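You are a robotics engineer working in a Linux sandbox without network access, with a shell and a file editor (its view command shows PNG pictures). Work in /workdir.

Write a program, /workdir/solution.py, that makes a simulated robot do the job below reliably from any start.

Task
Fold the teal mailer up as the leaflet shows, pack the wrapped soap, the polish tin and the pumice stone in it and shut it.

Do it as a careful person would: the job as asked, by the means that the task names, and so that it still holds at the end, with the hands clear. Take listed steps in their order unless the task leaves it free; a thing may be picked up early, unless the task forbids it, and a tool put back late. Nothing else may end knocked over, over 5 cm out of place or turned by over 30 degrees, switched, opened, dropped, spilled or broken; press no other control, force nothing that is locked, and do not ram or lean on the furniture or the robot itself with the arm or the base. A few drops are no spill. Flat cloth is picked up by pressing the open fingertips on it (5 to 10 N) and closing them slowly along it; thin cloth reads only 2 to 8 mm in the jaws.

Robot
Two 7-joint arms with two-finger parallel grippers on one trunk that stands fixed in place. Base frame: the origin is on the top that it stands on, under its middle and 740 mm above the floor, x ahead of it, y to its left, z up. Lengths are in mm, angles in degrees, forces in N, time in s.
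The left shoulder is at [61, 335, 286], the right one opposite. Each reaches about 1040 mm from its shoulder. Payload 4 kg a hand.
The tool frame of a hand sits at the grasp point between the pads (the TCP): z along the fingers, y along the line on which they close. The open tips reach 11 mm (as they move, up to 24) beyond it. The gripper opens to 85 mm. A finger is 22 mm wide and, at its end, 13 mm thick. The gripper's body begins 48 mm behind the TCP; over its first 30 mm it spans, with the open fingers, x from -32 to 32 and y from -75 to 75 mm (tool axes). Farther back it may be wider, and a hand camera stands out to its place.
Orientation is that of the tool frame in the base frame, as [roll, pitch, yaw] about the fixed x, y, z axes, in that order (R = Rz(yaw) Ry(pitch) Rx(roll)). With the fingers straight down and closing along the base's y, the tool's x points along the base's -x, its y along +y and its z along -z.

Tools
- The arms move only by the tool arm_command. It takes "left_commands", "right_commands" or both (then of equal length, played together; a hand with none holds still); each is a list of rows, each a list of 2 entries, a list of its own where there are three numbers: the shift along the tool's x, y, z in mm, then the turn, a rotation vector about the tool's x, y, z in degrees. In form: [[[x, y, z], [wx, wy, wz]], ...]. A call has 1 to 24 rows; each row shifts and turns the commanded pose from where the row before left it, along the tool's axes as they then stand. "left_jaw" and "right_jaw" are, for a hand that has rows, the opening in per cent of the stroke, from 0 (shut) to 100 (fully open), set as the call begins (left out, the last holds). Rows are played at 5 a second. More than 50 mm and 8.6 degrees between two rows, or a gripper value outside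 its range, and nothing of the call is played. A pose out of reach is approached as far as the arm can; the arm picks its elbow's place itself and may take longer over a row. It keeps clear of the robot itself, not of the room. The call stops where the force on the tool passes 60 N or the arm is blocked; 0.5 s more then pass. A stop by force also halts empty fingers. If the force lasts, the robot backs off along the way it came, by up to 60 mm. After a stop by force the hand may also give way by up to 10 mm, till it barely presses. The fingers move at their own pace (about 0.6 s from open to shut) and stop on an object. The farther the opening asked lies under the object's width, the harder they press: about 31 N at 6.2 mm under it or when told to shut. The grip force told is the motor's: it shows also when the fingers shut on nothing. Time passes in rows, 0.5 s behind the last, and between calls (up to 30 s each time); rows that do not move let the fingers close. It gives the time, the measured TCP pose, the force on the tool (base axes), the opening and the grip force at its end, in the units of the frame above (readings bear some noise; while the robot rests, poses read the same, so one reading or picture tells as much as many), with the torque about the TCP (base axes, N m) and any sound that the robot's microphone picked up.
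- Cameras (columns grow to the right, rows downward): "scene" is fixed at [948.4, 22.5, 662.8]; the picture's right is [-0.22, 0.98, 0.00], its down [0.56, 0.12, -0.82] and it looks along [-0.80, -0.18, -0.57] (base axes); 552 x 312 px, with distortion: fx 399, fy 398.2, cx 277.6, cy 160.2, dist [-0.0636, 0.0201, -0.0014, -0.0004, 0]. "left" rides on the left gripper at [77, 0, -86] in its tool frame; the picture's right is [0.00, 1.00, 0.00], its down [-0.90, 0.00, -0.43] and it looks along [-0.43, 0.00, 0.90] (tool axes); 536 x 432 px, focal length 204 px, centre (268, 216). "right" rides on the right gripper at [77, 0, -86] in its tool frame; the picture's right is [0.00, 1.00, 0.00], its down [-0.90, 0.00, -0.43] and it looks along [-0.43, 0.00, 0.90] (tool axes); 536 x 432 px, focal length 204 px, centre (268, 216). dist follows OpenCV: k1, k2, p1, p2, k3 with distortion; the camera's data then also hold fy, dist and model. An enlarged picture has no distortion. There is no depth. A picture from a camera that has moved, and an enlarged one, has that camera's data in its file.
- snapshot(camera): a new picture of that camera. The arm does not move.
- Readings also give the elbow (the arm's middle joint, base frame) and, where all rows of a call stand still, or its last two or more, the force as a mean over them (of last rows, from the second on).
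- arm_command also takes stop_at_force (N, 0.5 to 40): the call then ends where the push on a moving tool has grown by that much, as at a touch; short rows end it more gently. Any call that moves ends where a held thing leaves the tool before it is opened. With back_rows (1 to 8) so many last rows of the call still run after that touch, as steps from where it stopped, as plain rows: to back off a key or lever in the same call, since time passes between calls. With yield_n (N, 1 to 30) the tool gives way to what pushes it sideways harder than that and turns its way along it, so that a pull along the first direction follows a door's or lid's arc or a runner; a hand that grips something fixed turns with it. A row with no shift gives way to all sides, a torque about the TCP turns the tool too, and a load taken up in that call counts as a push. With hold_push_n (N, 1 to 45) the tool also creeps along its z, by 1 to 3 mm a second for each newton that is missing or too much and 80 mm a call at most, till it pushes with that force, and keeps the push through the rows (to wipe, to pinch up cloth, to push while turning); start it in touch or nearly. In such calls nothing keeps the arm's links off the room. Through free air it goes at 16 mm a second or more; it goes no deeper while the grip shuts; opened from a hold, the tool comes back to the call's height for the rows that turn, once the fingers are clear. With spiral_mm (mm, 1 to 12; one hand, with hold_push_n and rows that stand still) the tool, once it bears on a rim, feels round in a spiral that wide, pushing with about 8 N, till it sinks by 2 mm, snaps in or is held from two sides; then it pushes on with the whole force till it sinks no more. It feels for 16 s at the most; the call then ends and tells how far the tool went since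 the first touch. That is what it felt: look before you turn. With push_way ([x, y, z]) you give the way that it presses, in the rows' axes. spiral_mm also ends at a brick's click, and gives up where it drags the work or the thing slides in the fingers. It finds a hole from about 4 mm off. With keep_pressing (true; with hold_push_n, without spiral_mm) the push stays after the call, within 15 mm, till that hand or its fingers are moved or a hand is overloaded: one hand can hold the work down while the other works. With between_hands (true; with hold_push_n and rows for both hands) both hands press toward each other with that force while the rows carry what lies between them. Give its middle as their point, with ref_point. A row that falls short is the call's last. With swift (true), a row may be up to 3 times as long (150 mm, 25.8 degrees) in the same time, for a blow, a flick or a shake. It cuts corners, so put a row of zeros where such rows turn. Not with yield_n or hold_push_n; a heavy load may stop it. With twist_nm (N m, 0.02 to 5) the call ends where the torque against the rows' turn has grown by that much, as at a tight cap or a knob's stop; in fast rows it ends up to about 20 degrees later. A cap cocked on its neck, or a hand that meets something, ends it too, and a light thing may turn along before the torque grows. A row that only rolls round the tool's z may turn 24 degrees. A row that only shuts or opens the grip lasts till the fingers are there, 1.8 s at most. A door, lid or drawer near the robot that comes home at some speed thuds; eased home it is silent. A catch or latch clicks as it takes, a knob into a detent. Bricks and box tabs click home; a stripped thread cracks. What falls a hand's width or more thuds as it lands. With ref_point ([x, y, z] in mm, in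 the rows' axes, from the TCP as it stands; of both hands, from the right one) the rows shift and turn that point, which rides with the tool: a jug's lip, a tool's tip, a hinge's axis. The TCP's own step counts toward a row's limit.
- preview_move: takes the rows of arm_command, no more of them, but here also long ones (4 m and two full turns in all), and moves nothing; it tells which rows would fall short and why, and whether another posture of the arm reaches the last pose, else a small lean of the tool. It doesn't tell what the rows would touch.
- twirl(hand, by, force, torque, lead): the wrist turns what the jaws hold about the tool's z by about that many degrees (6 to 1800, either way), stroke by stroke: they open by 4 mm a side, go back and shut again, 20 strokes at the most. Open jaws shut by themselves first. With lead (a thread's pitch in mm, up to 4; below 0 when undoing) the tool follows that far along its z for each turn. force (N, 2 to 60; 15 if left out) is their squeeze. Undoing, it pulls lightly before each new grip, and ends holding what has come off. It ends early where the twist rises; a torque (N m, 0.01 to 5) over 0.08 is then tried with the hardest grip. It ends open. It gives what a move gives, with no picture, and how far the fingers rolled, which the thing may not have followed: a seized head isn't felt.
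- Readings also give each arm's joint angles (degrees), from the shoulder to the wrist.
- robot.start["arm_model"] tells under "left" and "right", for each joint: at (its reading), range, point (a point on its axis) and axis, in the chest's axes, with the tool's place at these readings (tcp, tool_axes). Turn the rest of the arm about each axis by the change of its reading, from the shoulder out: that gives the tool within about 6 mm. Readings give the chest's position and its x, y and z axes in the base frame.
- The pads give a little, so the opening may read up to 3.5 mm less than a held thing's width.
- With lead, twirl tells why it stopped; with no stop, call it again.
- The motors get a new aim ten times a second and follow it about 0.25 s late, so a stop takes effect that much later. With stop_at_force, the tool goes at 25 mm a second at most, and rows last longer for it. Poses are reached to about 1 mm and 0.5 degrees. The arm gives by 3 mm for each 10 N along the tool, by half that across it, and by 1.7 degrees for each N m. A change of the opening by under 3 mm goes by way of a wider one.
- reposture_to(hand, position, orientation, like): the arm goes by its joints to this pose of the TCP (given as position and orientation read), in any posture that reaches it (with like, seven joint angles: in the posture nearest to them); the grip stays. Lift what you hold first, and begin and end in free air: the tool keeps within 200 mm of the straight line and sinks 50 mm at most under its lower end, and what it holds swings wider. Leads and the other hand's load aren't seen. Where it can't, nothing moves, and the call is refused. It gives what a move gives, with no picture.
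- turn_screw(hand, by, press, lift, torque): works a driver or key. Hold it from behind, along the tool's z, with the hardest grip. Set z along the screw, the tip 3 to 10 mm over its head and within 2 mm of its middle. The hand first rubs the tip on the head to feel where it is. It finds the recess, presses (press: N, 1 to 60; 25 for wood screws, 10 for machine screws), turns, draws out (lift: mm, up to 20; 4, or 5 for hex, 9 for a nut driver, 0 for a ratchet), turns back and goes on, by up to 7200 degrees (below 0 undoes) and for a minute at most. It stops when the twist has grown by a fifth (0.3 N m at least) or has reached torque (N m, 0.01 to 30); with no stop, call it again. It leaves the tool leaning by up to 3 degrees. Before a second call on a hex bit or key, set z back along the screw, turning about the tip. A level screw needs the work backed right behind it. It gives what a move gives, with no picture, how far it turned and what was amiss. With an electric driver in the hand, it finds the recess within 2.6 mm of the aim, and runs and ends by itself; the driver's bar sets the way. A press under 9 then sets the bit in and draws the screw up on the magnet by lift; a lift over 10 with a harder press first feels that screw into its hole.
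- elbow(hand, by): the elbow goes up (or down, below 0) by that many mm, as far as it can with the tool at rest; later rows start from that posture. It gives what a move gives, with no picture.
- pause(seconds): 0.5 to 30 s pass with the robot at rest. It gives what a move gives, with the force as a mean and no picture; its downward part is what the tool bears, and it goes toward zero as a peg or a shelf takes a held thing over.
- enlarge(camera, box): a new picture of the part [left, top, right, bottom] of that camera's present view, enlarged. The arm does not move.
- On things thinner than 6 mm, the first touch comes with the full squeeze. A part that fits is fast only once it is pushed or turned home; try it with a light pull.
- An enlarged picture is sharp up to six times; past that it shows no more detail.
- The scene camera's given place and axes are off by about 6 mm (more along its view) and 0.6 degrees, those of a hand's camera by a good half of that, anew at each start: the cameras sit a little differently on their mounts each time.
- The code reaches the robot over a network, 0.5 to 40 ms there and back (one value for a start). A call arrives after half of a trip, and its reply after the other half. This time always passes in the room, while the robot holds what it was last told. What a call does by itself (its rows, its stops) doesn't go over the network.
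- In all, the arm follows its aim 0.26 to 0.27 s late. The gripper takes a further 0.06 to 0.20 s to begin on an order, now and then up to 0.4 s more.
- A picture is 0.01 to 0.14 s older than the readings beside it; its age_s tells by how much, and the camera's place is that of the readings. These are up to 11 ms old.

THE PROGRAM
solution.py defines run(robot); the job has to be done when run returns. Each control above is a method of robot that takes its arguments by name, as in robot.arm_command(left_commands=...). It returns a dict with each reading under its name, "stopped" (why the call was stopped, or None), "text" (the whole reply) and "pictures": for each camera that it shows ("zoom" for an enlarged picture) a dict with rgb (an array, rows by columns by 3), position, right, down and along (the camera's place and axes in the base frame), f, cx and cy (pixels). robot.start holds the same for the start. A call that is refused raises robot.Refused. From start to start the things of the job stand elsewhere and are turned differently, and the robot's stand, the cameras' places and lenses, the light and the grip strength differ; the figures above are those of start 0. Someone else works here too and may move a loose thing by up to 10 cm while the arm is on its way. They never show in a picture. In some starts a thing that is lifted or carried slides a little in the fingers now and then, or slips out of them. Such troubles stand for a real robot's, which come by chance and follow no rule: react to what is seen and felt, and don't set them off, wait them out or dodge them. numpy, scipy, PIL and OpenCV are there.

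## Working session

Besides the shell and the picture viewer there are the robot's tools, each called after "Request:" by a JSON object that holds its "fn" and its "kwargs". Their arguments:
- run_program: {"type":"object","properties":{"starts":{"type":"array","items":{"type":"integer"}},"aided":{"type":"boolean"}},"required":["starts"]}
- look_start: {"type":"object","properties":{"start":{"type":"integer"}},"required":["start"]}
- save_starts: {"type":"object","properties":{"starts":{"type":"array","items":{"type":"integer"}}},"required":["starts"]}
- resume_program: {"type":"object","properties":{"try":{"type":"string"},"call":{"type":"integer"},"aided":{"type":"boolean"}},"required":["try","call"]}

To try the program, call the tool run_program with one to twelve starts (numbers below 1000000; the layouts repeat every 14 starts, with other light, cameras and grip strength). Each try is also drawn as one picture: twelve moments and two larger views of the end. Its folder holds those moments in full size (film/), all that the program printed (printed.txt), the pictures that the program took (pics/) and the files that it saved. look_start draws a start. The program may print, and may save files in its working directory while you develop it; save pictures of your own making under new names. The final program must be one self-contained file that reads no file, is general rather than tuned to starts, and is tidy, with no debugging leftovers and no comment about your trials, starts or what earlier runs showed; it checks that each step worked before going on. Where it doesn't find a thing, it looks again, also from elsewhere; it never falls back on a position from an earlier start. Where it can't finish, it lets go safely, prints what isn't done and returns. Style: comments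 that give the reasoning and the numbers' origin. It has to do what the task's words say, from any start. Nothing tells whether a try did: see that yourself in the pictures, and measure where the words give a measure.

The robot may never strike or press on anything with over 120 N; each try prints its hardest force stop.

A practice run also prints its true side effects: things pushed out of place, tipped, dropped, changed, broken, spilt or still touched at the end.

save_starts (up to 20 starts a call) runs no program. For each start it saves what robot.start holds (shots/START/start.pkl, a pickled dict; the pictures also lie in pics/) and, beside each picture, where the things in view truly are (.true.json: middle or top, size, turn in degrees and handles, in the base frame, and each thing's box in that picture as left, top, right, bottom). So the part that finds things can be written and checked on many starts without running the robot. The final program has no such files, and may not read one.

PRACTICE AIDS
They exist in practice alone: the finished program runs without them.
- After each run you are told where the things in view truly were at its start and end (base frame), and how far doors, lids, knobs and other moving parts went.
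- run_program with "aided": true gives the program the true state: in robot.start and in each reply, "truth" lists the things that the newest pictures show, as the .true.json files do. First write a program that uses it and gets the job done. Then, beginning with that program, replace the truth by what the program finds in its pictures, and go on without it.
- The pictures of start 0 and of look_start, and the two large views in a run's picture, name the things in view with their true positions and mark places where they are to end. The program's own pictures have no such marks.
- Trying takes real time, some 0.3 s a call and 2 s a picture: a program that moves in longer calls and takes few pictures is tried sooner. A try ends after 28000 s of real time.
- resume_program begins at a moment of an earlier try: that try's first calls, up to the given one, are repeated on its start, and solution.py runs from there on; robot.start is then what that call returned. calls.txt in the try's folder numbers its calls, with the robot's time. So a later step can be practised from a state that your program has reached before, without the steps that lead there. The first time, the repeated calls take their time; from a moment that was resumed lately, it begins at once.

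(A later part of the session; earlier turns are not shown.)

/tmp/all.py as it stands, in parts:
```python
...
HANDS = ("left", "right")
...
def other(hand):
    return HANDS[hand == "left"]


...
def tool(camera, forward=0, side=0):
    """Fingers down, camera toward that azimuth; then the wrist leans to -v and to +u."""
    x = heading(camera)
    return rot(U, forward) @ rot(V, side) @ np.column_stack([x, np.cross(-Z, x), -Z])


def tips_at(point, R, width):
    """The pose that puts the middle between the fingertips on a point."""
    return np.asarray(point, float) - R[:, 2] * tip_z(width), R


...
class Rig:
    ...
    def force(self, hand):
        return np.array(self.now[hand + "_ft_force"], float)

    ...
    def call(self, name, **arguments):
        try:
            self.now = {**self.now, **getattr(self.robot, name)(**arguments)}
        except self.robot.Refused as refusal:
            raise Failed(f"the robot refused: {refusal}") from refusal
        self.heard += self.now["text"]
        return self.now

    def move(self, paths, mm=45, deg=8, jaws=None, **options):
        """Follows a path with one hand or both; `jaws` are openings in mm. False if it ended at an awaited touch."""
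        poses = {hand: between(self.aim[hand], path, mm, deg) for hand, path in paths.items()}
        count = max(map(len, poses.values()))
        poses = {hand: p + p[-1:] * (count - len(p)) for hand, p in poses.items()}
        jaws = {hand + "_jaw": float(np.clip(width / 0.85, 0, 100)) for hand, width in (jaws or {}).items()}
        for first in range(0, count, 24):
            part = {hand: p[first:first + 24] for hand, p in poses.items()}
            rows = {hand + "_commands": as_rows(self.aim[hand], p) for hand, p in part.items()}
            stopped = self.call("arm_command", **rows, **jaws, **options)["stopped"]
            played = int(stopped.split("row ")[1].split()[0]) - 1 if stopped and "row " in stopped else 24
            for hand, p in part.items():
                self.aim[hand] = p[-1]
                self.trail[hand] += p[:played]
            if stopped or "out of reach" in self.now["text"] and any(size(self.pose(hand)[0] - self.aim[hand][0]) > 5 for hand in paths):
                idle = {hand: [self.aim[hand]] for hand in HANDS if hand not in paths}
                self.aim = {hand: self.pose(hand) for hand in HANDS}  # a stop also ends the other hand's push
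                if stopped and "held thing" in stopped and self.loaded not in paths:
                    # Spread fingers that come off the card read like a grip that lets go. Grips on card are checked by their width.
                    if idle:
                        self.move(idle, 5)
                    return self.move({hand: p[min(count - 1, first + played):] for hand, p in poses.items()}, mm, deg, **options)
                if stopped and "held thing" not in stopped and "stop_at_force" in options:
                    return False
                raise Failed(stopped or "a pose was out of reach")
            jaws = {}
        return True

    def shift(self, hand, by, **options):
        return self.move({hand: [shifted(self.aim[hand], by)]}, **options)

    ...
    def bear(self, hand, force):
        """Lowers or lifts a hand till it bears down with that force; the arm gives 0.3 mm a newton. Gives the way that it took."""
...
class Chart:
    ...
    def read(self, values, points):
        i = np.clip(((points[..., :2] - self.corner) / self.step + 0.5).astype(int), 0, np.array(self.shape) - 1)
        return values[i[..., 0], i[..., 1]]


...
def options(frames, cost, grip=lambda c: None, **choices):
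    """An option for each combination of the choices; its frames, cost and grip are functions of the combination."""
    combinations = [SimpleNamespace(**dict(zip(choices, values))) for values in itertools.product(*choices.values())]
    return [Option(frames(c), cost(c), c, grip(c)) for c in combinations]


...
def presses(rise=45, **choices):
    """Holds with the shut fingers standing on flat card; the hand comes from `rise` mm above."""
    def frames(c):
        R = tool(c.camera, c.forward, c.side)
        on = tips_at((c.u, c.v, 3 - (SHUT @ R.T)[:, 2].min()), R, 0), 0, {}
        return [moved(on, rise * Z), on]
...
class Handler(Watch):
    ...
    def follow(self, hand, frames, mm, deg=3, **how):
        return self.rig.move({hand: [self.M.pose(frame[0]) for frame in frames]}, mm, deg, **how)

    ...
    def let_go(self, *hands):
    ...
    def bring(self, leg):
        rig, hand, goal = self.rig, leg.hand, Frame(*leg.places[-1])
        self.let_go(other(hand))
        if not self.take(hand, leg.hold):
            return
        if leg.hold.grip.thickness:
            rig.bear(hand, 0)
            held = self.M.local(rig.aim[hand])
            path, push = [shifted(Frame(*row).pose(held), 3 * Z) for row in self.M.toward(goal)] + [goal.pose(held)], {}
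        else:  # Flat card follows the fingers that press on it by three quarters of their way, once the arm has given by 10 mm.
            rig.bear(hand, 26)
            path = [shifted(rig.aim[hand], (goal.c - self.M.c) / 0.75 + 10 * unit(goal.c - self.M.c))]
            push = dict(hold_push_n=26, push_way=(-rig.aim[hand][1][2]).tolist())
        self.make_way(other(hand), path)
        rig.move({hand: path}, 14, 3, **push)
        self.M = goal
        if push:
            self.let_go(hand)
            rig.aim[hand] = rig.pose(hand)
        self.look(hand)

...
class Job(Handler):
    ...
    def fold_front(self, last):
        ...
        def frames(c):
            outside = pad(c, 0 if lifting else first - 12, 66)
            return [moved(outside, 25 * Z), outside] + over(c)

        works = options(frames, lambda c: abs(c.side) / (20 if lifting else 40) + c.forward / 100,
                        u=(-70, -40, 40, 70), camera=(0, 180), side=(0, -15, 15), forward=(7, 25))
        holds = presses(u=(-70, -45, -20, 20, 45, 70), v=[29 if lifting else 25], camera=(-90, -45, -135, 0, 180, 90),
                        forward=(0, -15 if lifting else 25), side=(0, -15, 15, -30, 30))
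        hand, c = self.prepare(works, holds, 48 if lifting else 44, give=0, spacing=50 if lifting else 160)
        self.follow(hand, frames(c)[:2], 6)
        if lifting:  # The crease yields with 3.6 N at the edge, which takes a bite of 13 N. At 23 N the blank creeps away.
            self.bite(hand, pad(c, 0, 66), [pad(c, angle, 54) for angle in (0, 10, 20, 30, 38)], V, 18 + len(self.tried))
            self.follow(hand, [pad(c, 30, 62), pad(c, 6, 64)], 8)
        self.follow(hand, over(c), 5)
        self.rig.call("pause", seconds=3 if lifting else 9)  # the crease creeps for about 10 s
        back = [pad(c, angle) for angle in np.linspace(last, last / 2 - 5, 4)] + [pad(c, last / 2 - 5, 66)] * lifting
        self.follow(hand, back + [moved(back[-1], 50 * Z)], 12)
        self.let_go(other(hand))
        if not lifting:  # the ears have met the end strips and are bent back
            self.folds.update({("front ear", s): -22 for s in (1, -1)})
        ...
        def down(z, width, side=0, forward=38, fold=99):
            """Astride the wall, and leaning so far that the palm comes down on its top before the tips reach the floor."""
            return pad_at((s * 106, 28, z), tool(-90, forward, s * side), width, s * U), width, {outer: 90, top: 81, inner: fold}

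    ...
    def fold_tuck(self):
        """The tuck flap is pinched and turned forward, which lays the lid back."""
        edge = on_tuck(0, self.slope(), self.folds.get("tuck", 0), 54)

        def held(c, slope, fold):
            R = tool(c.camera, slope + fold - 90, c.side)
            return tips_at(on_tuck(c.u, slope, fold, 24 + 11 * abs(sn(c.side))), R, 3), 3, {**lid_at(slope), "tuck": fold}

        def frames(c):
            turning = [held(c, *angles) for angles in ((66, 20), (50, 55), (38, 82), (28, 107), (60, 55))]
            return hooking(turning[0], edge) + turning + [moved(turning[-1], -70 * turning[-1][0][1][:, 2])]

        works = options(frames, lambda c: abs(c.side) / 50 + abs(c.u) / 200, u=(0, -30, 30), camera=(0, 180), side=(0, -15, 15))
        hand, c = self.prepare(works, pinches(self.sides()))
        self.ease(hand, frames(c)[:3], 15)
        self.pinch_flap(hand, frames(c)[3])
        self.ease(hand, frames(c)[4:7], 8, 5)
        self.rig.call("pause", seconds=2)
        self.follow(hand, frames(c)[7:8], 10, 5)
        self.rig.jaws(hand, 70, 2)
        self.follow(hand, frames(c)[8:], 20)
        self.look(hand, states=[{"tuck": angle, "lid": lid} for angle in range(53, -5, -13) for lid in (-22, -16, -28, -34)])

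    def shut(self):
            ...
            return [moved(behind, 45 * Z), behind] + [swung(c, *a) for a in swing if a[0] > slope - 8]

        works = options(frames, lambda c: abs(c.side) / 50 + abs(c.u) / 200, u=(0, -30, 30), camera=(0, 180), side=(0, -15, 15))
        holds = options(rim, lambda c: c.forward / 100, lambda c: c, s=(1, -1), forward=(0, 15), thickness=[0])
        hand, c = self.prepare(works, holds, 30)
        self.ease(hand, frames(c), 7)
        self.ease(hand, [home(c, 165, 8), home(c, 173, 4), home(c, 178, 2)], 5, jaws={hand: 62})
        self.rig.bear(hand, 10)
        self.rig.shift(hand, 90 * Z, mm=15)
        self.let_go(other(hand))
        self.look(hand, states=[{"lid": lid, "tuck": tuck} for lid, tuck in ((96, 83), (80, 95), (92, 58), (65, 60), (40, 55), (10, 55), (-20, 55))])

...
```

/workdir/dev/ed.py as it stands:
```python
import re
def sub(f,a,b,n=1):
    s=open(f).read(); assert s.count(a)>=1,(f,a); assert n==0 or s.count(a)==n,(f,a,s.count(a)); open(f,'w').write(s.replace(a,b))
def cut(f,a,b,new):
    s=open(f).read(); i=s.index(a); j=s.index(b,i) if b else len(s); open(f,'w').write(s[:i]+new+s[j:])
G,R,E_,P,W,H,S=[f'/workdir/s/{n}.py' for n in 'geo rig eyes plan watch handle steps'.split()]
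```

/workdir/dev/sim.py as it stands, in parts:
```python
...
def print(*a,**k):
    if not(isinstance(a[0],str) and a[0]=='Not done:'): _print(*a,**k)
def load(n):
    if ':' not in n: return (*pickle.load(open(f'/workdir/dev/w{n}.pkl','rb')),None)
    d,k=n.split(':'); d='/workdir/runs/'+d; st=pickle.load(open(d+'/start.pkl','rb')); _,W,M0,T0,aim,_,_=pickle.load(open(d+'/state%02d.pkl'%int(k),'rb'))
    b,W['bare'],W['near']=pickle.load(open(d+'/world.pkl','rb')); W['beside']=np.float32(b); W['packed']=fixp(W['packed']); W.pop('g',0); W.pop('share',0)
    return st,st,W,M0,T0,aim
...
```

```bash
cd /workdir; for r in 081_start45 081_start49 081_start50; do echo "## $r"; grep -B9 -A6 "passed its limit" runs/$r/log.txt | head -19 | sed 's/  */ /g; s/dM=//; s/, /,/g' | cut -c1-170; done; ./sm2 081_start45 081_start46 081_start49 081_start50
```

```text
## 081_start45
75 73s bite (lF[10,5,45]) R[-70,-100,3] F[0,0,0] w48.3 lean[-0. 6.7] [0,-1],0.5 
76 74s bear (lF[9,6,44]) R[-70,-100,1] F[1,0,0] w48.3 [0,-1],0.5 
77 75s bear (lF[10,5,44]) R[-70,-100,0] F[1,0,3] w48.3 [0,-1],0.5 
78 76s bear (lF[9,6,44]) R[-70,-100,0] F[1,-1,6] w48.8 [0,-1],0.5 
79 78s bite (lF[9,6,44]) R[-70,-94,-1] F[-1,-8,7] w49.6 lean[0.3 6.6] [0,-1],0.5 
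80 79s bite (lF[9,5,45]) R[-70,-94,-1] F[0,-14,2] w49.6 lean[0.3 6.6] OFF[0,-11,2] [0,-1],0.5 
81 80s bite (lF[9,6,45]) R[-70,-93,-1] F[-1,-16,3] w50.2 lean[0.3 6.4] OFF[0,-13,3] [-1,0],0.5 
82 81s bite (lF[8,5,44]) R[-70,-93,-1] F[-2,-17,6] w50.7 lean[0.3 6.7] OFF[-1,-14,3] [-1,0],0.5 
83 83s bite (lF[2,1,6]) R[-71,-89,1] F[0,0,-1] w48.3 lean[0.2 6.8] [0,4],-0.5 STOP stopped in row 5 (right hand): the held thing left the tool; the commanded pose is now 
84 85s bite L[-18,28,4] F[2,2,6] w0.2 lean[ 0. -15.5] [0,4],-0.5 STOP stopped in row 6 (left hand): the force on the tool passed its limit at 62 N (the readings are from 
FAILED stopped in row 6 (left hand): the force on the tool passed its limit at 62 N (the readings are from after the stop); the commanded pose is now the measured one
85 87s withdraw R[-71,-86,3] F[0,0,1] w48.3 [0,6],-0.5 STOP stopped in row 6 (right hand): the force on the tool changed by as much as was asked; the commanded pose now l
86 88s withdraw R[-70,-87,13] F[0,0,0] w85.2 [0,6],-0.5 
87 91s withdraw R[-72,-90,75] F[0,0,0] w85.2 [0,6],-0.5 
88 92s let_go L[-19,31,51] F[0,0,0] w0.2 [0,6],-0.5 
89 elbow right [40,28,17,121,-19,39,-111] 
92 96s travel R[-224,-214,257] F[0,0,0] w85.2 [0,6],-0.5 
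## 081_start49
118 138s travel L[0,-1,48] F[0,0,0] w0.0 [0,0],0.1 
119 elbow left [84,48,13,80,-12,54,-114] 
 look#121 [ 181.6 -215.9 45. ] [-1,0],-0.0 share 0.93 fw=31/30 0.1s
122 140s take L[0,0,16] F[0,0,0] w0.0 [-1,0],-0.0 
123 142s take L[0,0,3] F[1,0,1] w0.0 [-1,0],-0.0 
124 142s bear L[0,0,3] F[2,5,13] w0.0 [-1,0],-0.0 
125 143s bear L[0,0,2] F[5,7,21] w0.0 [-1,0],-0.0 
126 144s bear L[0,0,2] F[5,7,22] w0.0 [-1,0],-0.0 
127 144s bear L[0,0,2] F[5,6,23] w0.0 [-1,0],-0.0 
128 146s bring L[61,-19,3] F[1,0,1] w0.0 [47,-16],2.0 STOP stopped in row 6 (left hand): the force on the tool passed its limit at 60 N (the readings are from after the s
FAILED stopped in row 6 (left hand): the force on the tool passed its limit at 60 N (the readings are from after the stop); the commanded pose is now the measured one
129 147s withdraw R[-421,-436,249] F[1,0,0] w49.1 [47,-16],2.0 
130 148s let_go L[61,-20,49] F[0,-1,0] w0.0 [47,-16],2.0 
133 151s travel L[67,-24,293] F[0,0,-2] w0.0 [47,-16],2.0 
134 152s settle L[65,-26,292] F[0,0,0] w0.0 [47,-16],2.0 
138 155s travel L[-16,7,235] F[-1,0,0] w0.0 [47,-16],2.0 
139 elbow left [72,38,-16,62,10,81,-6] 
## 081_start50
84 83s bite (lF[9,-1,46]) R[-71,-100,4] F[-1,0,4] w48.2 lean[0.1 6.7] [-1,1],-0.7 
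85 84s bear (lF[11,-1,46]) R[-71,-101,4] F[-3,0,5] w48.2 [-1,1],-0.7 
86 84s bear (lF[10,0,46]) R[-71,-102,3] F[-2,-1,8] w48.8 [-1,1],-0.7 
87 86s bite (lF[10,-2,47]) R[-69,-92,3] F[-1,-3,6] w48.8 lean[0.2 6.4] [-1,1],-0.7 
88 88s bite (lF[10,-1,46]) R[-69,-91,4] F[0,-8,4] w49.7 lean[0.4 6.5] [-1,1],-0.7 
89 89s bite (lF[10,-1,46]) R[-69,-90,4] F[0,-12,3] w50.1 lean[0.3 6.7] OFF[1,-11,4] [-1,1],-0.7 
90 90s bite (lF[9,-1,46]) R[-69,-89,4] F[-1,-16,5] w51.0 lean[0.3 6.9] OFF[0,-14,5] [-1,1],-0.7 
91 92s bite (lF[10,-1,46]) R[-70,-89,4] F[-2,-16,4] w51.0 lean[0.3 6.9] OFF[0,-15,5] [-1,1],-0.7 
92 93s bite (lF[9,0,46]) R[-70,-89,4] F[-3,-18,6] w51.1 lean[0.3 6.6] OFF[0,-16,5] [-1,1],-0.7 
93 94s bite (lF[1,1,5]) R[-70,-89,5] F[1,-1,4] w48.6 lean[0.3 6.5] [-2,3],-0.7 STOP stopped in row 2 (left hand): the force on the tool passed its limit at 60 N (the read
FAILED stopped in row 2 (left hand): the force on the tool passed its limit at 60 N (the readings are from after the stop); the commanded pose is now the measured one
94 99s withdraw R[-69,-92,2] F[1,-2,7] w50.0 [-2,3],-0.7 
95 103s withdraw (lF[0,0,5]) R[-70,-97,25] F[-1,1,-1] w48.2 [-2,3],-0.7 
96 106s withdraw (lF[1,0,4]) R[-70,-100,86] F[0,0,0] w48.2 [-2,3],-0.7 
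97 107s let_go L[-19,33,47] F[0,0,0] w0.0 [-2,3],-0.7 
98 elbow right [53,28,22,115,-16,47,-94] 
101 112s travel R[-579,-129,246] F[0,0,0] w48.2 [-2,3],-0.7 

## 081_start45
 | 1 find mailer and goods | 2 lift front wall 2.4 FAILED stopped in row 6 (left hand): the force on the tool passed its limit at 62 N (the readings ar | 3 lift front wall 2.3 | 4 fold front wall 1.3 | 5 raise back wall 1.4* 1.4* 0.7 | 6 fold back wall 0.8* 0.4 | 7 fold first front ear 1.0* 0.3 | 8 fold first back ear 1.9 | 9 roll first side wall 0.1 1.4* 1.1 | 10 fold second front ear 0.9* 0.1 | 11 fold second back ear 5.3 | 12 roll second side wall 0.5 | 13 pack wrapped soap 0.3 | 14 push wrapped soap aside 0.0 | 15 pack polish tin 2.2 0.4 | 16 push polish tin aside 0.0 | 17 pack pumice stone 0.0 | 18 fold first wing 1.3* 0.6 | 19 fold second wing 1.3* 0.8 | 20 fold tuck flap 0.8 | 21 shut lid 0.4
## 081_start46
 | 1 find mailer and goods | 2 lift front wall 2.6 | 3 fold front wall 1.2 | 4 raise back wall 1.4* 0.8 | 5 fold back wall 0.9* 0.4 | 6 fold first front ear 0.8* 0.1 | 7 fold first back ear 1.9* 1.3 | 8 roll first side wall 0.1 1.3 | 9 fold second front ear 0.8* 0.3 | 10 fold second back ear 5.6* 5.0 | 11 roll second side wall 0.9* 0.5 | 12 pack wrapped soap 0.8 | 13 push wrapped soap aside 0.0 | 14 pack polish tin 0.4 | 15 push polish tin aside 0.0 | 16 pack pumice stone 0.9 | 17 fold first wing 1.3* 0.4 | 18 fold second wing 0.8 | 19 fold tuck flap 0.6 | 20 shut lid 0.9* 0.4
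## 081_start49
 | 1 find mailer and goods | 2 lift front wall 2.6* 1.1 | 3 fold front wall 4.1* FAILED stopped in row 6 (left hand): the force on the tool passed its limit at 60 N (the readings ar | 4 fold front wall 4.0* 1.9 | 5 raise back wall 3.2* 1.8* 1.6* 0.9 | 6 fold back wall 0.9* 0.3 | 7 fold first front ear 1.3* 0.6 | 8 fold first back ear 2.5* 3.0* 2.3* 2.4* 2.3* 2.4* 1.1 | 9 roll first side wall 0.2 2.2* 1.4 | 10 fold second front ear 0.7 | 11 fold second back ear 2.1* 1.5 | 12 roll second side wall 0.5 | 13 pack wrapped soap 0.6 | 14 push wrapped soap aside 0.0 | 15 pack polish tin 0.4 | 16 push polish tin aside 0.0 | 17 pack pumice stone 0.0 | 18 fold first wing 1.4* 0.6 | 19 fold second wing 1.3* 0.8 | 20 fold tuck flap 0.9* 0.5 | 21 shut lid 0.6
## 081_start50
 | 1 find mailer and goods | 2 lift front wall 2.4 FAILED stopped in row 2 (left hand): the force on the tool passed its limit at 60 N (the readings ar | 3 lift front wall 1.8 | 4 fold front wall 1.3 | 5 raise back wall 1.5* 1.5* 0.5 | 6 fold back wall 0.8* 0.4 | 7 fold first front ear 1.0* 0.3 | 8 fold first back ear 1.9* 1.6 | 9 roll first side wall 0.1 1.0 | 10 fold second front ear 0.8* 0.1 | 11 fold second back ear 1.5 | 12 roll second side wall 0.5 | 13 pack wrapped soap 0.3 | 14 push wrapped soap aside 0.0 | 15 pack polish tin 0.5 | 16 push polish tin aside 0.0 | 17 pack pumice stone 0.0 | 18 fold first wing 1.8* 1.3* 0.8 | 19 fold second wing 1.3* 0.8 | 20 fold tuck flap 0.6 | 21 shut lid 0.9
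```

View /workdir/runs/081_start46/film.png

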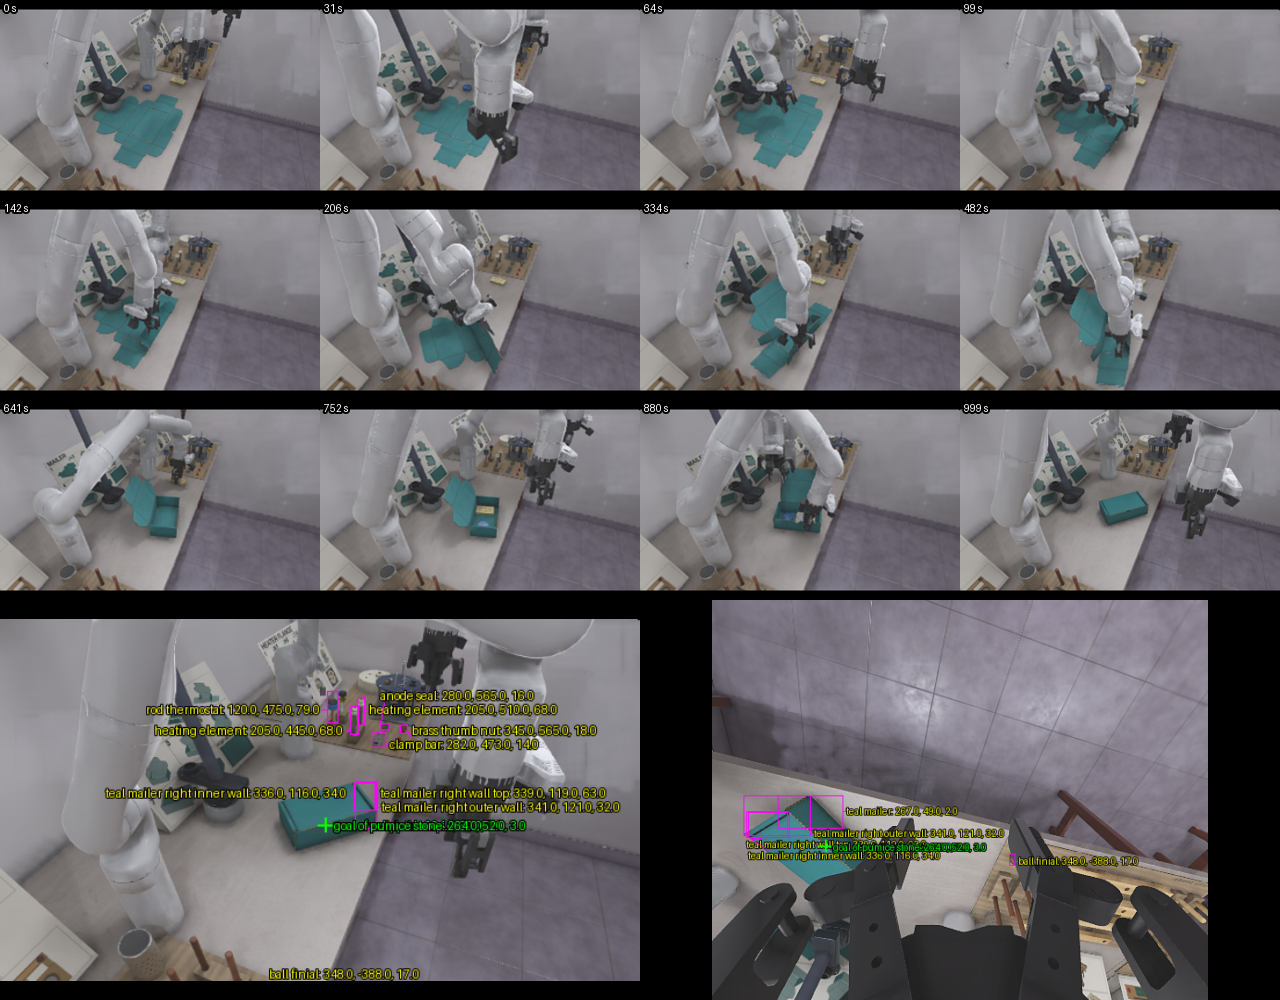

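```bash
cd /workdir && cat > end <<'E'
#!/usr/bin/env python3
import sys,glob,pickle,numpy as np
for r in sys.argv[1:]:
  for d in sorted(glob.glob(f'/workdir/runs/{r}*')):
    f=sorted(glob.glob(d+'/look*.pkl'))[-1]; T=pickle.load(open(f,'rb'))['T']; m=T['teal mailer']; a=np.radians(m['yaw']); R=np.array([[np.cos(a),-np.sin(a)],[np.sin(a),np.cos(a)]])
    loc=lambda t:[*((np.array(t['centre'][:2])-m['centre'][:2])@R).round().astype(int).tolist(),int(t['centre'][2])]
    A={''.join(w[0] for w in n[12:].split()):round(t['now']) for n,t in T.items() if n.startswith('teal mailer ') and 'now' in t}
    print(d[14:],' '.join(f'{k}{v}' for k,v in sorted(A.items())),'tuck',loc(T['teal mailer tuck flap']),'fw',loc(T['teal mailer front wall'])[1],*[loc(T[n]) for n in('wrapped soap','polish tin','pumice stone')])
E
chmod +x end; ./end 081 080_start53 080_start63 077 075_start13 075_start14 076
```

```text
081_start45 bw91 fw89 l91 lbe90 lfe90 liw98 llw97 low90 lwt82 rbe90 rfe90 riw102 rlw97 row90 rwt77 tf88 tuck [0, -54, 31] fw -57 [54, 11, 12] [-50, 18, 12] [1, 13, 12]
081_start46 bw91 fw88 l92 lbe90 lfe90 liw102 llw97 low90 lwt76 rbe90 rfe90 riw102 rlw96 row90 rwt77 tf88 tuck [0, -53, 31] fw -57 [52, 9, 12] [-53, 7, 12] [4, 7, 12]
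081_start49 bw91 fw87 l91 lbe90 lfe90 liw93 llw96 low90 lwt86 rbe90 rfe90 riw98 rlw96 row90 rwt82 tf88 tuck [0, -54, 31] fw -58 [55, 5, 12] [-52, 2, 12] [2, 6, 12]
081_start50 bw88 fw91 l95 lbe90 lfe90 liw98 llw97 low90 lwt81 rbe90 rfe90 riw101 rlw96 row90 rwt78 tf84 tuck [0, -52, 31] fw -56 [53, 6, 12] [-50, 8, 12] [2, 8, 12]
080_start53 bw90 fw89 l92 lbe90 lfe90 liw103 llw101 low90 lwt76 rbe90 rfe90 riw102 rlw96 row90 rwt77 tf87 tuck [0, -52, 31] fw -57 [52, 6, 12] [-49, 1, 12] [1, 5, 12]
080_start63 bw91 fw89 l91 lbe90 lfe90 liw99 llw96 low90 lwt80 rbe90 rfe90 riw101 rlw96 row90 rwt79 tf88 tuck [-1, -54, 31] fw -57 [53, 10, 12] [-53, 13, 12] [0, 5, 12]
077_start1 bw91 fw89 l91 lbe90 lfe90 liw98 llw96 low90 lwt81 rbe90 rfe90 riw99 rlw96 row90 rwt80 tf88 tuck [-1, -54, 31] fw -57 [49, 9, 12] [-55, -2, 12] [0, 13, 12]
077_start10 bw87 fw90 l95 lbe90 lfe90 liw97 llw97 low90 lwt82 rbe90 rfe90 riw98 rlw97 row90 rwt81 tf84 tuck [0, -51, 31] fw -57 [54, 10, 12] [-51, 0, 12] [1, 3, 12]
077_start16 bw91 fw84 l91 lbe90 lfe90 liw97 llw96 low90 lwt83 rbe90 rfe90 riw98 rlw96 row90 rwt81 tf88 tuck [0, -54, 31] fw -60 [52, 3, 12] [-50, 9, 12] [1, 3, 12]
077_start9 bw91 fw89 l91 lbe90 lfe90 liw98 llw96 low90 lwt82 rbe90 rfe90 riw98 rlw97 row90 rwt82 tf88 tuck [-1, -54, 31] fw -57 [55, 10, 12] [-50, 5, 12] [6, 8, 12]
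075_start13 bw89 fw89 l94 lbe90 lfe90 liw99 llw96 low90 lwt80 rbe90 rfe90 riw100 rlw96 row90 rwt79 tf86 tuck [0, -52, 31] fw -56 [55, 3, 12] [-51, 7, 12] [3, 3, 12]
075_start14 bw91 fw88 l92 lbe90 lfe90 liw97 llw97 low90 lwt82 rbe90 rfe90 riw98 rlw97 row90 rwt82 tf88 tuck [-1, -54, 31] fw -58 [53, 5, 12] [-53, 5, 12] [3, 10, 12]
076_start16 bw40 fw69 l32 lbe0 lfe-8 liw0 llw2 low0 lwt0 rbe0 rfe-8 riw0 rlw0 row0 rwt0 tf65 tuck [0, 115, 164] fw -67 [22, 126, 9] [-150, 129, 9] [-72, 135, 9]
076_start5 bw91 fw90 l92 lbe90 lfe90 liw96 llw97 low90 lwt83 rbe90 rfe90 riw101 rlw97 row90 rwt78 tf88 tuck [0, -54, 31] fw -57 [51, 10, 12] [-54, 12, 12] [0, 7, 12]
076_start6 bw91 fw89 l91 lbe90 lfe90 liw99 llw101 low90 lwt81 rbe90 rfe90 riw96 rlw96 row90 rwt83 tf88 tuck [0, -54, 31] fw -57 [56, 3, 12] [-50, -8, 12] [1, 3, 12]
```

```bash
cd /workdir && for r in 077_start16 081_start49; do echo "## $r"; awk '/^===/{print $0} / fw=[0-9]+( |$)/{print "   ",$1,$3,$0}' runs/$r/log.txt | grep -o "^===.*call\|^    [0-9]* [a-z_]* \| fw=[0-9]*" | tr '\n' ' ' | sed 's/===/\n/g; s/  */ /g' | tail -16 | cut -c1-260; done
```

```text
## 077_start16
 11 fold the second front ear call 
 12 fold the second front ear call 
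 13 fold the second front ear call 
 14 fold the second back ear call 
 15 roll the second side wall call 
 16 roll the second side wall call 
 17 pack the wrapped soap call 
 18 push the wrapped soap aside call 
 19 pack the polish tin call 
 20 push the polish tin aside call 
 21 pack the pumice stone call 
 22 pack the pumice stone call 
 23 fold the first wing call 
 24 fold the second wing call 
 25 fold the tuck flap call 
 26 shut the lid call 1774 ease fw=84 
## 081_start49
 6 fold the back wall call 335 let_go fw=70 349 take fw=90 365 let_go fw=70 
 7 fold the first front ear call 392 take fw=90 
 8 fold the first back ear call 414 let_go fw=70 514 take fw=90 516 bring fw=88 517 bring fw=90 
 9 roll the first side wall call 564 let_go fw=70 574 take fw=90 590 bear fw=92 597 bite fw=90 
 10 fold the second front ear call 
 11 fold the second back ear call 
 12 roll the second side wall call 
 13 pack the wrapped soap call 
 14 push the wrapped soap aside call 
 15 pack the polish tin call 
 16 push the polish tin aside call 
 17 pack the pumice stone call 
 18 fold the first wing call 
 19 fold the second wing call 
 20 fold the tuck flap call 
 21 shut the lid call 1063 ease fw=87 
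```

```bash
cd /workdir && W=150 ./lg 077_start16 26 | tail -14;  W=150 ./lg 081_start49 21 | tail -14; W=150 ./lg 081_start50 21 | tail -14
```

```text
1765 2257s bear R[-108,2,61] F[-1,1,27] w0.1 [0,1],-0.4 
 look#1771 [ 240.7 -164.7 90.4] [1,-3],-0.4 share 0.86 bw=86/83 l=-24/-23 rlw=102/97 llw=102/97 tf=49/53 0.2s
1772 2268s ease L[30,55,177] F[-2,-1,3] w49.9 (rF[-1,0,27]) [1,-3],-0.4 tf=79 l=10 
1773 2274s ease L[30,-15,79] F[0,-2,5] w52.3 (rF[-1,0,26]) [2,-3],-0.4 tf=115 l=71 lbe=91 
1774 2276s ease L[30,-37,66] F[0,1,2] w62.2 (rF[-1,0,26]) [2,-3],-0.4 l=86 tf=92 fw=84 riw=98 
1775 2276s bear L[30,-38,64] F[0,1,5] w62.2 (rF[0,0,26]) [2,-3],-0.4 
1776 2277s bear L[30,-38,62] F[0,1,3] w62.2 (rF[-1,0,26]) [2,-3],-0.4 l=89 tf=90 
1777 2278s bear L[30,-38,61] F[0,1,3] w62.2 (rF[-1,0,25]) [2,-3],-0.4 l=91 
1778 2278s bear L[30,-38,60] F[1,0,5] w62.6 (rF[0,0,25]) [2,-3],-0.4 tf=88 
1779 2279s bear L[30,-38,60] F[1,1,8] w62.6 (rF[-2,0,26]) [2,-3],-0.4 
1780 2281s shut L[29,-38,147] F[-1,0,0] w61.5 (rF[-1,0,26]) [2,-3],-0.4 bw=91 
1781 2282s let_go R[-107,-2,98] F[0,0,0] w0.1 [2,-3],-0.4 
 look#1783 [ 241.7 -164.4 90.8] [1,-2],-0.8 share 0.89 bw=94/91 l=96/91 rlw=102/96 llw=102/96 tf=83/88 0.1s
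1791 elbow right [-66,29,16,76,-8,76,6] 
1063 1368s ease L[-1,-37,69] F[0,1,2] w62.1 (rF[1,-1,26]) [-1,0],-0.7 l=86 tf=93 fw=87 
1064 1368s bear L[-1,-37,67] F[1,0,3] w62.1 (rF[0,-1,26]) [-1,0],-0.7 l=88 
1065 1369s bear L[-1,-38,65] F[0,1,3] w62.1 (rF[1,-1,26]) [-1,0],-0.7 l=90 tf=90 
1066 1370s bear L[-1,-37,63] F[0,1,3] w62.1 (rF[0,0,27]) [-1,0],-0.7 l=91 
1067 1370s bear L[-1,-37,63] F[1,1,7] w62.4 (rF[1,-1,26]) [-1,0],-0.7 
1068 1371s bear L[-1,-38,63] F[0,1,9] w62.7 (rF[0,-1,26]) [-1,0],-0.7 
1069 1373s shut L[-1,-37,149] F[0,0,0] w61.8 (rF[0,-1,26]) [-1,0],-0.7 bw=91 
1070 1374s let_go R[107,-1,93] F[0,1,-1] w0.0 [-1,0],-0.7 
 look#1072 [250.4 -55.2 -16. ] [0,-1],-0.0 share 0.93 bw=92/91 l=96/91 rlw=102/96 llw=97/96 tf=83/88 0.1s
1074 1379s swing L[85,141,213] F[-1,-1,0] w61.8 [0,-1],-0.0 
1075 elbow left [57,14,16,106,0,54,30] 
1076 1383s swing L[222,327,252] F[1,0,0] w61.8 [0,-1],-0.0 
1077 elbow left [26,29,19,75,-10,77,-52] 
1080 elbow left [26,29,19,75,-10,77,-52] 
836 1089s ease L[0,-40,65] F[-1,0,3] w61.9 (rF[0,-2,27]) [0,0],0.1 tf=89 l=91 
837 1090s bear L[0,-40,62] F[0,-1,1] w61.9 (rF[1,-3,27]) [0,0],0.1 tf=87 l=93 
838 1091s bear L[0,-40,60] F[0,0,2] w61.9 (rF[0,-1,28]) [0,0],0.1 l=95 tf=84 bw=88 
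839 1092s bear L[0,-40,60] F[0,0,6] w62.7 (rF[0,-3,27]) [0,0],0.1 
840 1092s bear L[0,-40,60] F[-1,0,9] w62.7 (rF[1,-3,26]) [0,0],0.1 
841 1094s shut L[-1,-39,145] F[-1,-1,0] w61.5 (rF[0,-1,27]) [0,0],0.1 
842 1095s let_go R[107,2,94] F[0,0,1] w0.1 [0,0],0.1 
 look#844 [237.5 -22.1 0.1] [0,-1],-0.1 share 0.78 tf=83/84 bw=90/88 l=96/95 rlw=100/96 llw=97/97 0.2s
846 1100s swing L[151,195,241] F[0,0,0] w61.5 [0,-1],-0.1 
847 elbow left [41,11,18,104,-3,66,31] 
848 1105s swing L[247,465,250] F[-1,0,0] w61.5 [0,-1],-0.1 
849 elbow left [2,20,23,90,-8,71,-52] 
853 elbow left [2,20,23,90,-8,72,-52] 
857 elbow right [17,11,21,102,-4,68,5] 
```

```bash
cd /workdir && for r in 081_start45:3 081_start46:2 081_start49:2 081_start50:3; do echo "## $r"; W=150 ./lg ${r%:*} ${r#*:} | grep "plan\|bite" | tail -6; done; ./lg 081_start45 2 | grep plan;  ./lg 081_start50 2 | grep plan
```

```text
## 081_start45:3
158 158s bite L[71,-92,-1] F[2,-14,3] w49.4 lean[-0.3 6.5] (rF[-7,1,48]) OFF[1,-9,1] [-1,0],-0.0 
159 159s bite L[72,-91,-1] F[2,-16,2] w49.4 lean[-0.2 6.7] (rF[-6,1,48]) OFF[2,-11,1] [0,1],-0.0 
160 160s bite L[72,-91,-1] F[3,-19,1] w49.9 lean[-0.3 6.6] (rF[-5,3,49]) OFF[2,-13,2] [0,1],-0.0 
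161 161s bite L[72,-89,0] F[-1,1,1] w47.0 lean[-0.1 6.6] (rF[-1,1,4]) [-1,4],1.0 STOP stopped in row 4 (left hand): the held thing left the tool 
162 163s bite R[19,34,5] F[-12,13,53] w0.2 lean[ 0.2 -14.1] OFF[-1,4,18] [-1,4],1.0 
163 168s bite L[72,-78,34] F[4,-13,3] w50.0 lean[-0.2 7. ] (rF[-12,12,51]) OFF[2,-10,3] [-1,4],1.0 fw=32 
## 081_start46:2
 plan 2.59 at [242.1 -52. 87.2] stay right [u=-40 cam=180 sid=0 for=7] hold [u=20 v=29 cam=180 for=-15 sid=0] 3.0s
81 84s bite (lF[6,4,48]) R[-39,-98,4] F[-1,-1,5] w48.6 lean[0.1 6.8] [0,1],-0.4 
82 86s bite (lF[7,4,48]) R[-39,-91,3] F[-1,-7,5] w49.0 lean[0.2 6.2] [0,1],-0.4 
83 88s bite (lF[7,3,48]) R[-39,-91,4] F[-3,-14,2] w50.2 lean[0.2 6.4] [0,1],-0.4 
84 89s bite (lF[7,4,48]) R[-39,-90,4] F[-5,-19,4] w50.3 lean[0.4 6.6] OFF[1,-10,3] [0,1],-0.4 
85 93s bite (lF[8,6,48]) R[-40,-78,39] F[-3,-15,5] w50.1 lean[0.3 6.7] OFF[0,-9,3] [0,2],-0.4 fw=35 
## 081_start49:2
95 99s bite (lF[7,10,47]) R[71,-99,3] F[-1,0,1] w48.4 lean[-0.2 7.1] [0,1],0.3 
99 103s bite (lF[6,11,46]) R[70,-92,-2] F[-3,-10,5] w50.1 lean[-0.1 6.6] [0,1],0.3 
100 105s bite (lF[6,10,46]) R[70,-92,-2] F[-5,-18,4] w51.0 lean[0.3 6.7] OFF[0,-9,2] [0,1],0.3 
101 106s bite (lF[0,1,4]) R[71,-91,0] F[0,0,-1] w48.3 lean[0.1 6.6] [0,2],0.3 STOP stopped in row 4 (right hand): the held thing left the tool 
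102 108s bite L[70,28,4] F[6,14,52] w0.0 lean[ 0.4 -15.4] OFF[-1,-2,25] [0,2],0.3 
103 112s bite (lF[7,14,52]) R[71,-80,36] F[-4,-13,3] w50.6 lean[ 0.4 14.4] [0,2],0.3 fw=34 
## 081_start50:3
165 166s bite L[-40,-98,4] F[1,-1,2] w48.8 lean[-0.3 7. ] (rF[1,-1,48]) [-1,0],0.1 
168 170s bite L[-41,-92,4] F[2,-8,8] w49.8 lean[-0.2 6.1] (rF[1,-1,48]) [-1,0],0.1 
169 171s bite L[-41,-92,4] F[0,-11,8] w50.7 lean[-0.3 6.2] (rF[1,-1,48]) OFF[-1,-9,4] [-1,0],0.1 
170 172s bite L[-41,-91,4] F[0,-16,3] w51.3 lean[-0.4 6.7] (rF[1,-1,48]) OFF[-1,-12,4] [-1,0],0.1 
171 174s bite L[-41,-91,4] F[0,-18,6] w51.5 lean[-0.6 7. ] (rF[0,-1,48]) OFF[-1,-14,4] [-1,0],0.1 
172 178s bite L[-42,-79,38] F[-1,-16,6] w51.3 lean[-0.7 7.2] (rF[1,1,48]) OFF[-1,-13,4] [0,1],0.1 fw=33 
 plan 2.43 at [266.6 -63.9 78.9] stay right [u=-70 cam=180 sid=0 for=7] hold [u=-20 v=29 cam=180 for=-15 sid=0] 2.8s
 plan 2.42 at [212.7 -68.7 106.3] stay right [u=-70 cam=180 sid=0 for=7] hold [u=-20 v=29 cam=180 for=-15 sid=0] 2.9s
```

```bash
cd /workdir && cat > /tmp/e.py <<'E'
exec(open('dev/ed.py').read())
sub(R,'''            stopped = self.call("arm_command", **rows, **jaws, **options)["stopped"]
''','''            idle = {hand: self.force(hand)[2] for hand in HANDS if hand not in paths}
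            stopped = self.call("arm_command", **rows, **jaws, **options)["stopped"]
''')
sub(R,'''                idle = {hand: [self.aim[hand]] for hand in HANDS if hand not in paths}
''','')
sub(R,'''                    if idle:
                        self.move(idle, 5)
''','''                    for hand, force in idle.items():
                        self.bear(hand, force)
''')
sub(H,'rig.move({hand: path}, 14, 3, **push)','rig.move({hand: path}, 7 if push else 14, 3, **push)')
sub(S,'48 if lifting else 44, give=0','46 if lifting else 44, give=0')
sub(S,'V, 18 + len(self.tried))','V, 18 + len(self.tried) % 3)')
sub(S,'''        def frames(c):
            if slope > 150:  # the flap is in already''','''        def squaring(c):
            """The flap pushes the front wall outward as it goes down. The shut fingers, 16.5 mm thick at its top, push it back."""
            R, folds = tool(c.camera, 0, c.side), {"back": 90, "lid": 90, "tuck": 88}
            return [(tips_at((c.u, v, z), R, 0), 0, folds) for v, z in ((-60, 95), (-90, 90), (-88, 46), (-72, 46), (-88, 46), (-88, 140))]

        def frames(c):
            if slope > 150:  # the flap is in already''')
sub(S,'''        works = options(frames, lambda c: abs(c.side) / 50 + abs(c.u) / 200, u=(0, -30, 30), camera=(0, 180), side=(0, -15, 15))
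        holds = options(rim''','''        works = options(lambda c: frames(c) + squaring(c)[2:3], lambda c: abs(c.side) / 50 + abs(c.u) / 200,
                        u=(0, -30, 30), camera=(0, 180), side=(0, -15, 15))
        holds = options(rim''')
sub(S,'''        self.rig.shift(hand, 90 * Z, mm=15)
        self.let_go(other(hand))
''','''        self.rig.shift(hand, 30 * Z, mm=15)
        self.follow(hand, squaring(c)[:3], 10, jaws={hand: 0})
        self.follow(hand, squaring(c)[3:4], 3, stop_at_force=6)
        self.follow(hand, squaring(c)[4:], 15)
        self.let_go(other(hand))
''')
E
python3 /tmp/e.py; grep -n '"slide"' s/*.py; python3 -m pyflakes --version; cat s/{geo,rig,eyes,plan,watch,handle,steps}.py > /tmp/all.py; awk 'length>130' /tmp/all.py | wc -l; awk 'length>140' /tmp/all.py | wc -l; awk 'length>120' /tmp/all.py | wc -l
python3 - <<'E'
import ast,re,collections
s=open('/tmp/all.py').read(); t=ast.parse(s)
names=collections.Counter(re.findall(r'[A-Za-z_]\w*',s))
for n in ast.walk(t):
    if isinstance(n,(ast.FunctionDef,ast.ClassDef)) and names[n.name]<2: print('unused',n.name)
    if isinstance(n,ast.FunctionDef):
        st={x.id for x in ast.walk(n) if isinstance(x,ast.Name) and isinstance(x.ctx,ast.Store)}|{a.arg for a in n.args.args}
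        ld={x.id for x in ast.walk(n) if isinstance(x,ast.Name) and isinstance(x.ctx,ast.Load)}
        if st-ld-{'_','self'}: print(n.name,'unused',st-ld-{'_','self'})
top={n.name for n in t.body if isinstance(n,(ast.FunctionDef,ast.ClassDef))}
for n in ast.walk(t):
    if isinstance(n,ast.FunctionDef):
        st={x.id for x in ast.walk(n) if isinstance(x,ast.Name) and isinstance(x.ctx,ast.Store)}|{a.arg for a in n.args.args}|{x.name for x in n.body if isinstance(x,ast.FunctionDef)}
        if st&top: print(n.name,'shadows',st&top)
E
```

```text
s/geo.py:190:    moves = {None: (np.eye(3), folds.get("slide", 0) * V)}
65
24
142
unused run
lay_in unused {'rig'}
choose shadows {'moved'}
python3.13: No module named pyflakes
```

```bash
cd /workdir && awk 'length>130 {print FILENAME":"FNR": "$0}' s/{geo,rig,eyes,plan,watch,handle,steps}.py | sed 's/^s\///; s/\.py//; s/:  */: /'
```

```text
rig:48: return (np.linspace(a, b, 12)[:, None] + radius * np.array([heading(t)[:2] for t in range(0, 360, 30)]) @ across).reshape(-1, 3)
rig:138: if stopped or "out of reach" in self.now["text"] and any(size(self.pose(hand)[0] - self.aim[hand][0]) > 5 for hand in paths):
rig:141: # Spread fingers that come off the card read like a grip that lets go. Grips on card are checked by their width.
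rig:158: """Lowers or lifts a hand till it bears down with that force; the arm gives 0.3 mm a newton. Gives the way that it took."""
rig:216: self.call("reposture_to", hand=hand, position=self.now[hand + "_position"], orientation=self.now[hand + "_orientation"],
eyes:64: return paint(np.zeros(self.teal.shape, np.uint8), np.split(self.project(np.vstack(corners)), np.cumsum([len(c) for c in corners])))
eyes:74: out *= np.where(sample(covered, pixels[:, :1] + 4 * out[:, None]) < sample(covered, pixels[:, :1] - 4 * out[:, None]), 1, -1)
eyes:141: step = np.linalg.solve(weighted @ slopes[good] + np.diag(sigma ** -2), (first - x) / sigma ** 2 - weighted @ miss[good])
eyes:149: return np.mean([view.open[view.shadow(corners) != view.teal].sum() * (view.depth(M.c) / view.f[0]) ** 2 for view in views]) / 100
eyes:254: total, shown = (cv2.filter2D(np.float32(a), -1, part / part.sum(), borderType=cv2.BORDER_CONSTANT) for a in (image, seen))
plan:138: """What an option costs each hand at each place, from the arm's limits, from what stands around, and from ways not found."""
plan:180: margin = min(gap(pose, hull(width)[FINGERS:], card({**self.folds, **folds})) for pose, width, folds in option.frames) + give - 1.5
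plan:203: batches = [(self.M.row, np.zeros(1))] + [(places[i:i + 400], moves[i:i + 400] + reluctance) for i in range(0, len(places), 400)]
plan:208: base = base + shortfall(support, 14) + crowding(self.card_margins(places, moving if stays else np.vstack([rest, moving])))
plan:216: hold_costs = rated(holds, places, best.cost - work_costs.min())[:, ::-1] if holds and work_costs.min() < best.cost else 0 * base[None, None]
plan:223: best = SimpleNamespace(cost=bounds[h, i], place=place, hand=hand, work=works[work_costs[:, h, i].argmin()], hold=None)
plan:242: """Whether a hand gets along a path with that share of its margins. Near the ends it may be as close to things as it is there."""
plan:259: return kept([(gap(pose, boxes, cardboard), hand_gap(pose, width, rig.aim[partner], rig.width(partner))) for pose in poses], 15)
plan:293: paths = (path for care in (1, 0.3) for path in self.ways(hand, goal) if self.free(hand, path, jaws.get(hand, rig.width(hand)), care))
watch:56: mounts = [(mount, np.array([6, 6, 10, 0.6, 0.6, 0.6]) * (1 if camera == "scene" else 0.6)) for camera, mount in self.mounts.items()]
watch:57: M, _, share = fit(self.views[-7:], search(self.views[-7:], most_teal(), {}, 130, range(0, 360, 10))[0], {}, 12, mounts=mounts)
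watch:67: self.note(name, find(self.views, [likeness(view, name, self.tints) for view in self.views], name, BENCH, self.near)[0])
watch:103: changes = [[{"back": a, "lid": b} for a in angles[5:] for b in angles], [{"front": a} for a in angles[5:]], [{"tuck": a} for a in angles]]
handle:114: """The first leg of the best way for the mailer to a place, if any: cost, places, hand and hold. Another hand may do the second."""
handle:116: holds = presses(u=(-60, 0, 60), v=[0], camera=(0, -90, 180, 90), forward=(0, 25), side=(-25, 0, 25)) if flat else pinches(self.sides())
handle:171: """Plans a step, clears its place, brings the mailer there and holds it. Gives the working hand, which is ready, and its choice."""
handle:176: used = [spread(plan.place.row, points)[0] for points in (plan.moving, plan.work.cloud, *([plan.hold.cloud] if holds else []))]
handle:177: leg = None if plan.place is self.M else self.route(plan.place, (hand, plan.work.grip) if plan.work.grip else (holder, holds and plan.hold.grip))
handle:196: self.let_go(*[h for h, option in ((hand, plan.work), (holder, plan.hold)) if not option or option.grip != self.grips[h]])
handle:221: return Option([moved(on, 95 * Z), on], abs(lean[0]) / 70 + abs(lean[1]) / 15), table([0], [0], range(0, 360, 180 if length > width else 30))
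handle:249: frame, score = find(views, looks, name, Chart(centre, far + 64, 4), self.near & (size(BENCH.xy - centre[:2]) < far), height + 3 * boxed)
handle:347: around = spread(places, lifted(np.vstack([outline(name) * (1, k) for k in (0, 1, 1 + 50 / width)]), 5))  # with room for the fingers
handle:352: costs += 3 * ramp(places[:, 0], 100, 0) * (places[:, 1] * self.M.c[1] > 0) * (abs(places[:, 1]) < 335)  # the lid will bar the way there
steps:12: return np.array([u, 63.4 + 109 * cs(slope) + radius * cs(way) + behind * sn(way), 62 + 109 * sn(slope) + radius * sn(way) - behind * cs(way)])
steps:16: """Frames that bring one pad down behind a flap with its upper edge at `edge`, and draw it forward to where `frame` pinches it."""
steps:68: R = tool(c.camera, np.interp(angle, (20, min(last, 100)), (7, c.forward)), c.side)  # 7 degrees keep the other finger off the card
steps:73: return [pad(c, angle) for angle in (8, 15, 30, 45, 60, 75, 90, 110, 130, 145, 160) if min(first - 15, 45) <= angle <= last]
steps:105: return astride(c) + [tipped(c, angle) for angle in range(16, 81, 16)] + [(*astride(c)[-1][:2], {"back": a}) for a in (8, 16, 28, 42)]
steps:107: holds = presses(130, u=(-80, -50, 50, 80), v=[88], camera=range(-135, 181, 45), forward=(-8, -16), side=(0, -20, 20, -40, 40))
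steps:126: return pad_at((c.s * 116, 56.5 + out + behind, up - np.interp(angle, (30, 90), (22, 34))), R, 60, V), 60, {"back": angle}
steps:133: return [moved(hook(c, first - 2, 18), 50 * Z), hook(c, first - 2, 18)] + [hook(c, angle) for angle in np.linspace(first, 80, 4)]
steps:136: return raising(c) + [held(c, angle) for angle in (90, 105, 120, 136, 152)] + [(*moved(held(c, 90), 80 * Z)[:2], {"back": 84, "lid": -27})]
steps:163: R = tool(90 + s * (camera - 90), np.interp(angle, (30, 150), (c.ahead, c.forward)), s * np.interp(angle, (10, 90, 150), (c.side, 0, c.last)))
steps:176: # The fingers widen upward. Unless they turn or lean, they meet the ear so near its crease that the whole mailer swings round.
steps:177: works = options(frames, lambda c: ((c.turn / 3 + c.side if back else 60 - 4 * c.side) + c.ahead + c.last + abs(c.forward)) / 150,
steps:205: """An end strip is lifted like the front wall, rolled over the ears, and pressed down till its tabs click into the floor."""
steps:212: return pad_at((s * (crease + out), np.interp(angle, (55, 100), (-28, -20)), up), tool(-90, c.forward, s * 7), 54, s * U), 54, folds
steps:240: # The jaws close as the hand goes down, so that the inner fingertip keeps 42 mm from the wall's top and can't slip off the strip.
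steps:249: works = options(lambda c: lifting(c) * flat + rolling(c) + closing[:3] + [down(80, 44)], lambda c: (c.forward + 15 - c.side) / 100,
steps:297: works = options(frames, lambda c: np.minimum(picks[c.lean][0], 6) + abs(c.lean[0]) / 50, lean=LEANS[:3], turn=(90, -90))
steps:330: """One pad pushes a thing toward its side wall. The hand leans away from that wall, so the other finger passes over the thing."""
steps:335: first, last = ((pad_at((s * u, lying.c[1], 11 + 11 * abs(R[2, 0])), R, 58, -s * U), 58, {}) for u in (s * lying.c[0] - width / 2 - 4, 79 - width))
steps:371: pushes = [pushed(90, 65, 24, 70, c.lean, 95), pushed(70, 58, 20, 66, 5, 135), pushed(56, 50, 12, 60, 0, 160), pushed(49, 48, 4, 52, 0, 170)]
steps:372: return pushes + [moved(pushes[2], (s * out, -ahead, up)) for out, ahead, up in ((5, 20, 10), (40, 45, 25), (55, 45, 90))]
steps:376: return hooking(turned(c, c.first), Q @ (s * 116, 210.5, 0) + t) + [turned(c, angle) for angle in np.linspace(c.first, 98, 5)]
steps:381: works = options(lambda c: turning(c) + pushing(c), lambda c: (22 - c.lean) / 50 + (c.first - 22) / 100, lean=(8, 15, 22), first=(22, 36))
steps:416: """A finger on the tuck flap swings the lid over, keeps the flap bent till it is behind the front wall, and presses the lid home."""
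steps:433: """The flap pushes the front wall outward as it goes down. The shut fingers, 16.5 mm thick at its top, push it back."""
steps:435: return [(tips_at((c.u, v, z), R, 0), 0, folds) for v, z in ((-60, 95), (-90, 90), (-88, 46), (-72, 46), (-88, 46), (-88, 140))]
steps:456: self.look(hand, states=[{"lid": lid, "tuck": tuck} for lid, tuck in ((96, 83), (80, 95), (92, 58), (65, 60), (40, 55), (10, 55), (-20, 55))])
steps:459: """The steps, each with its name, its means and its test. Within a stage an earlier step is done again if it has come undone."""
steps:467: return [*(step(f"fold the {word} {wall} ear", at((wall + " ear", s), 70), self.fold_ear, wall, s) for wall in ("front", "back")),
steps:476: [step("lift the front wall", at("front", 17), self.fold_front, 60), step("fold the front wall", at("front", 70), self.fold_front, 160)],
steps:477: [step("raise the back wall", at("back", 20), self.raise_back), step("fold the back wall", at("back", 72), self.fold_back)],
steps:479: [step("fold the first wing", at(("wing", 1), 80), self.fold_wing, 1), step("fold the second wing", at(("wing", -1), 80), self.fold_wing, -1),
```

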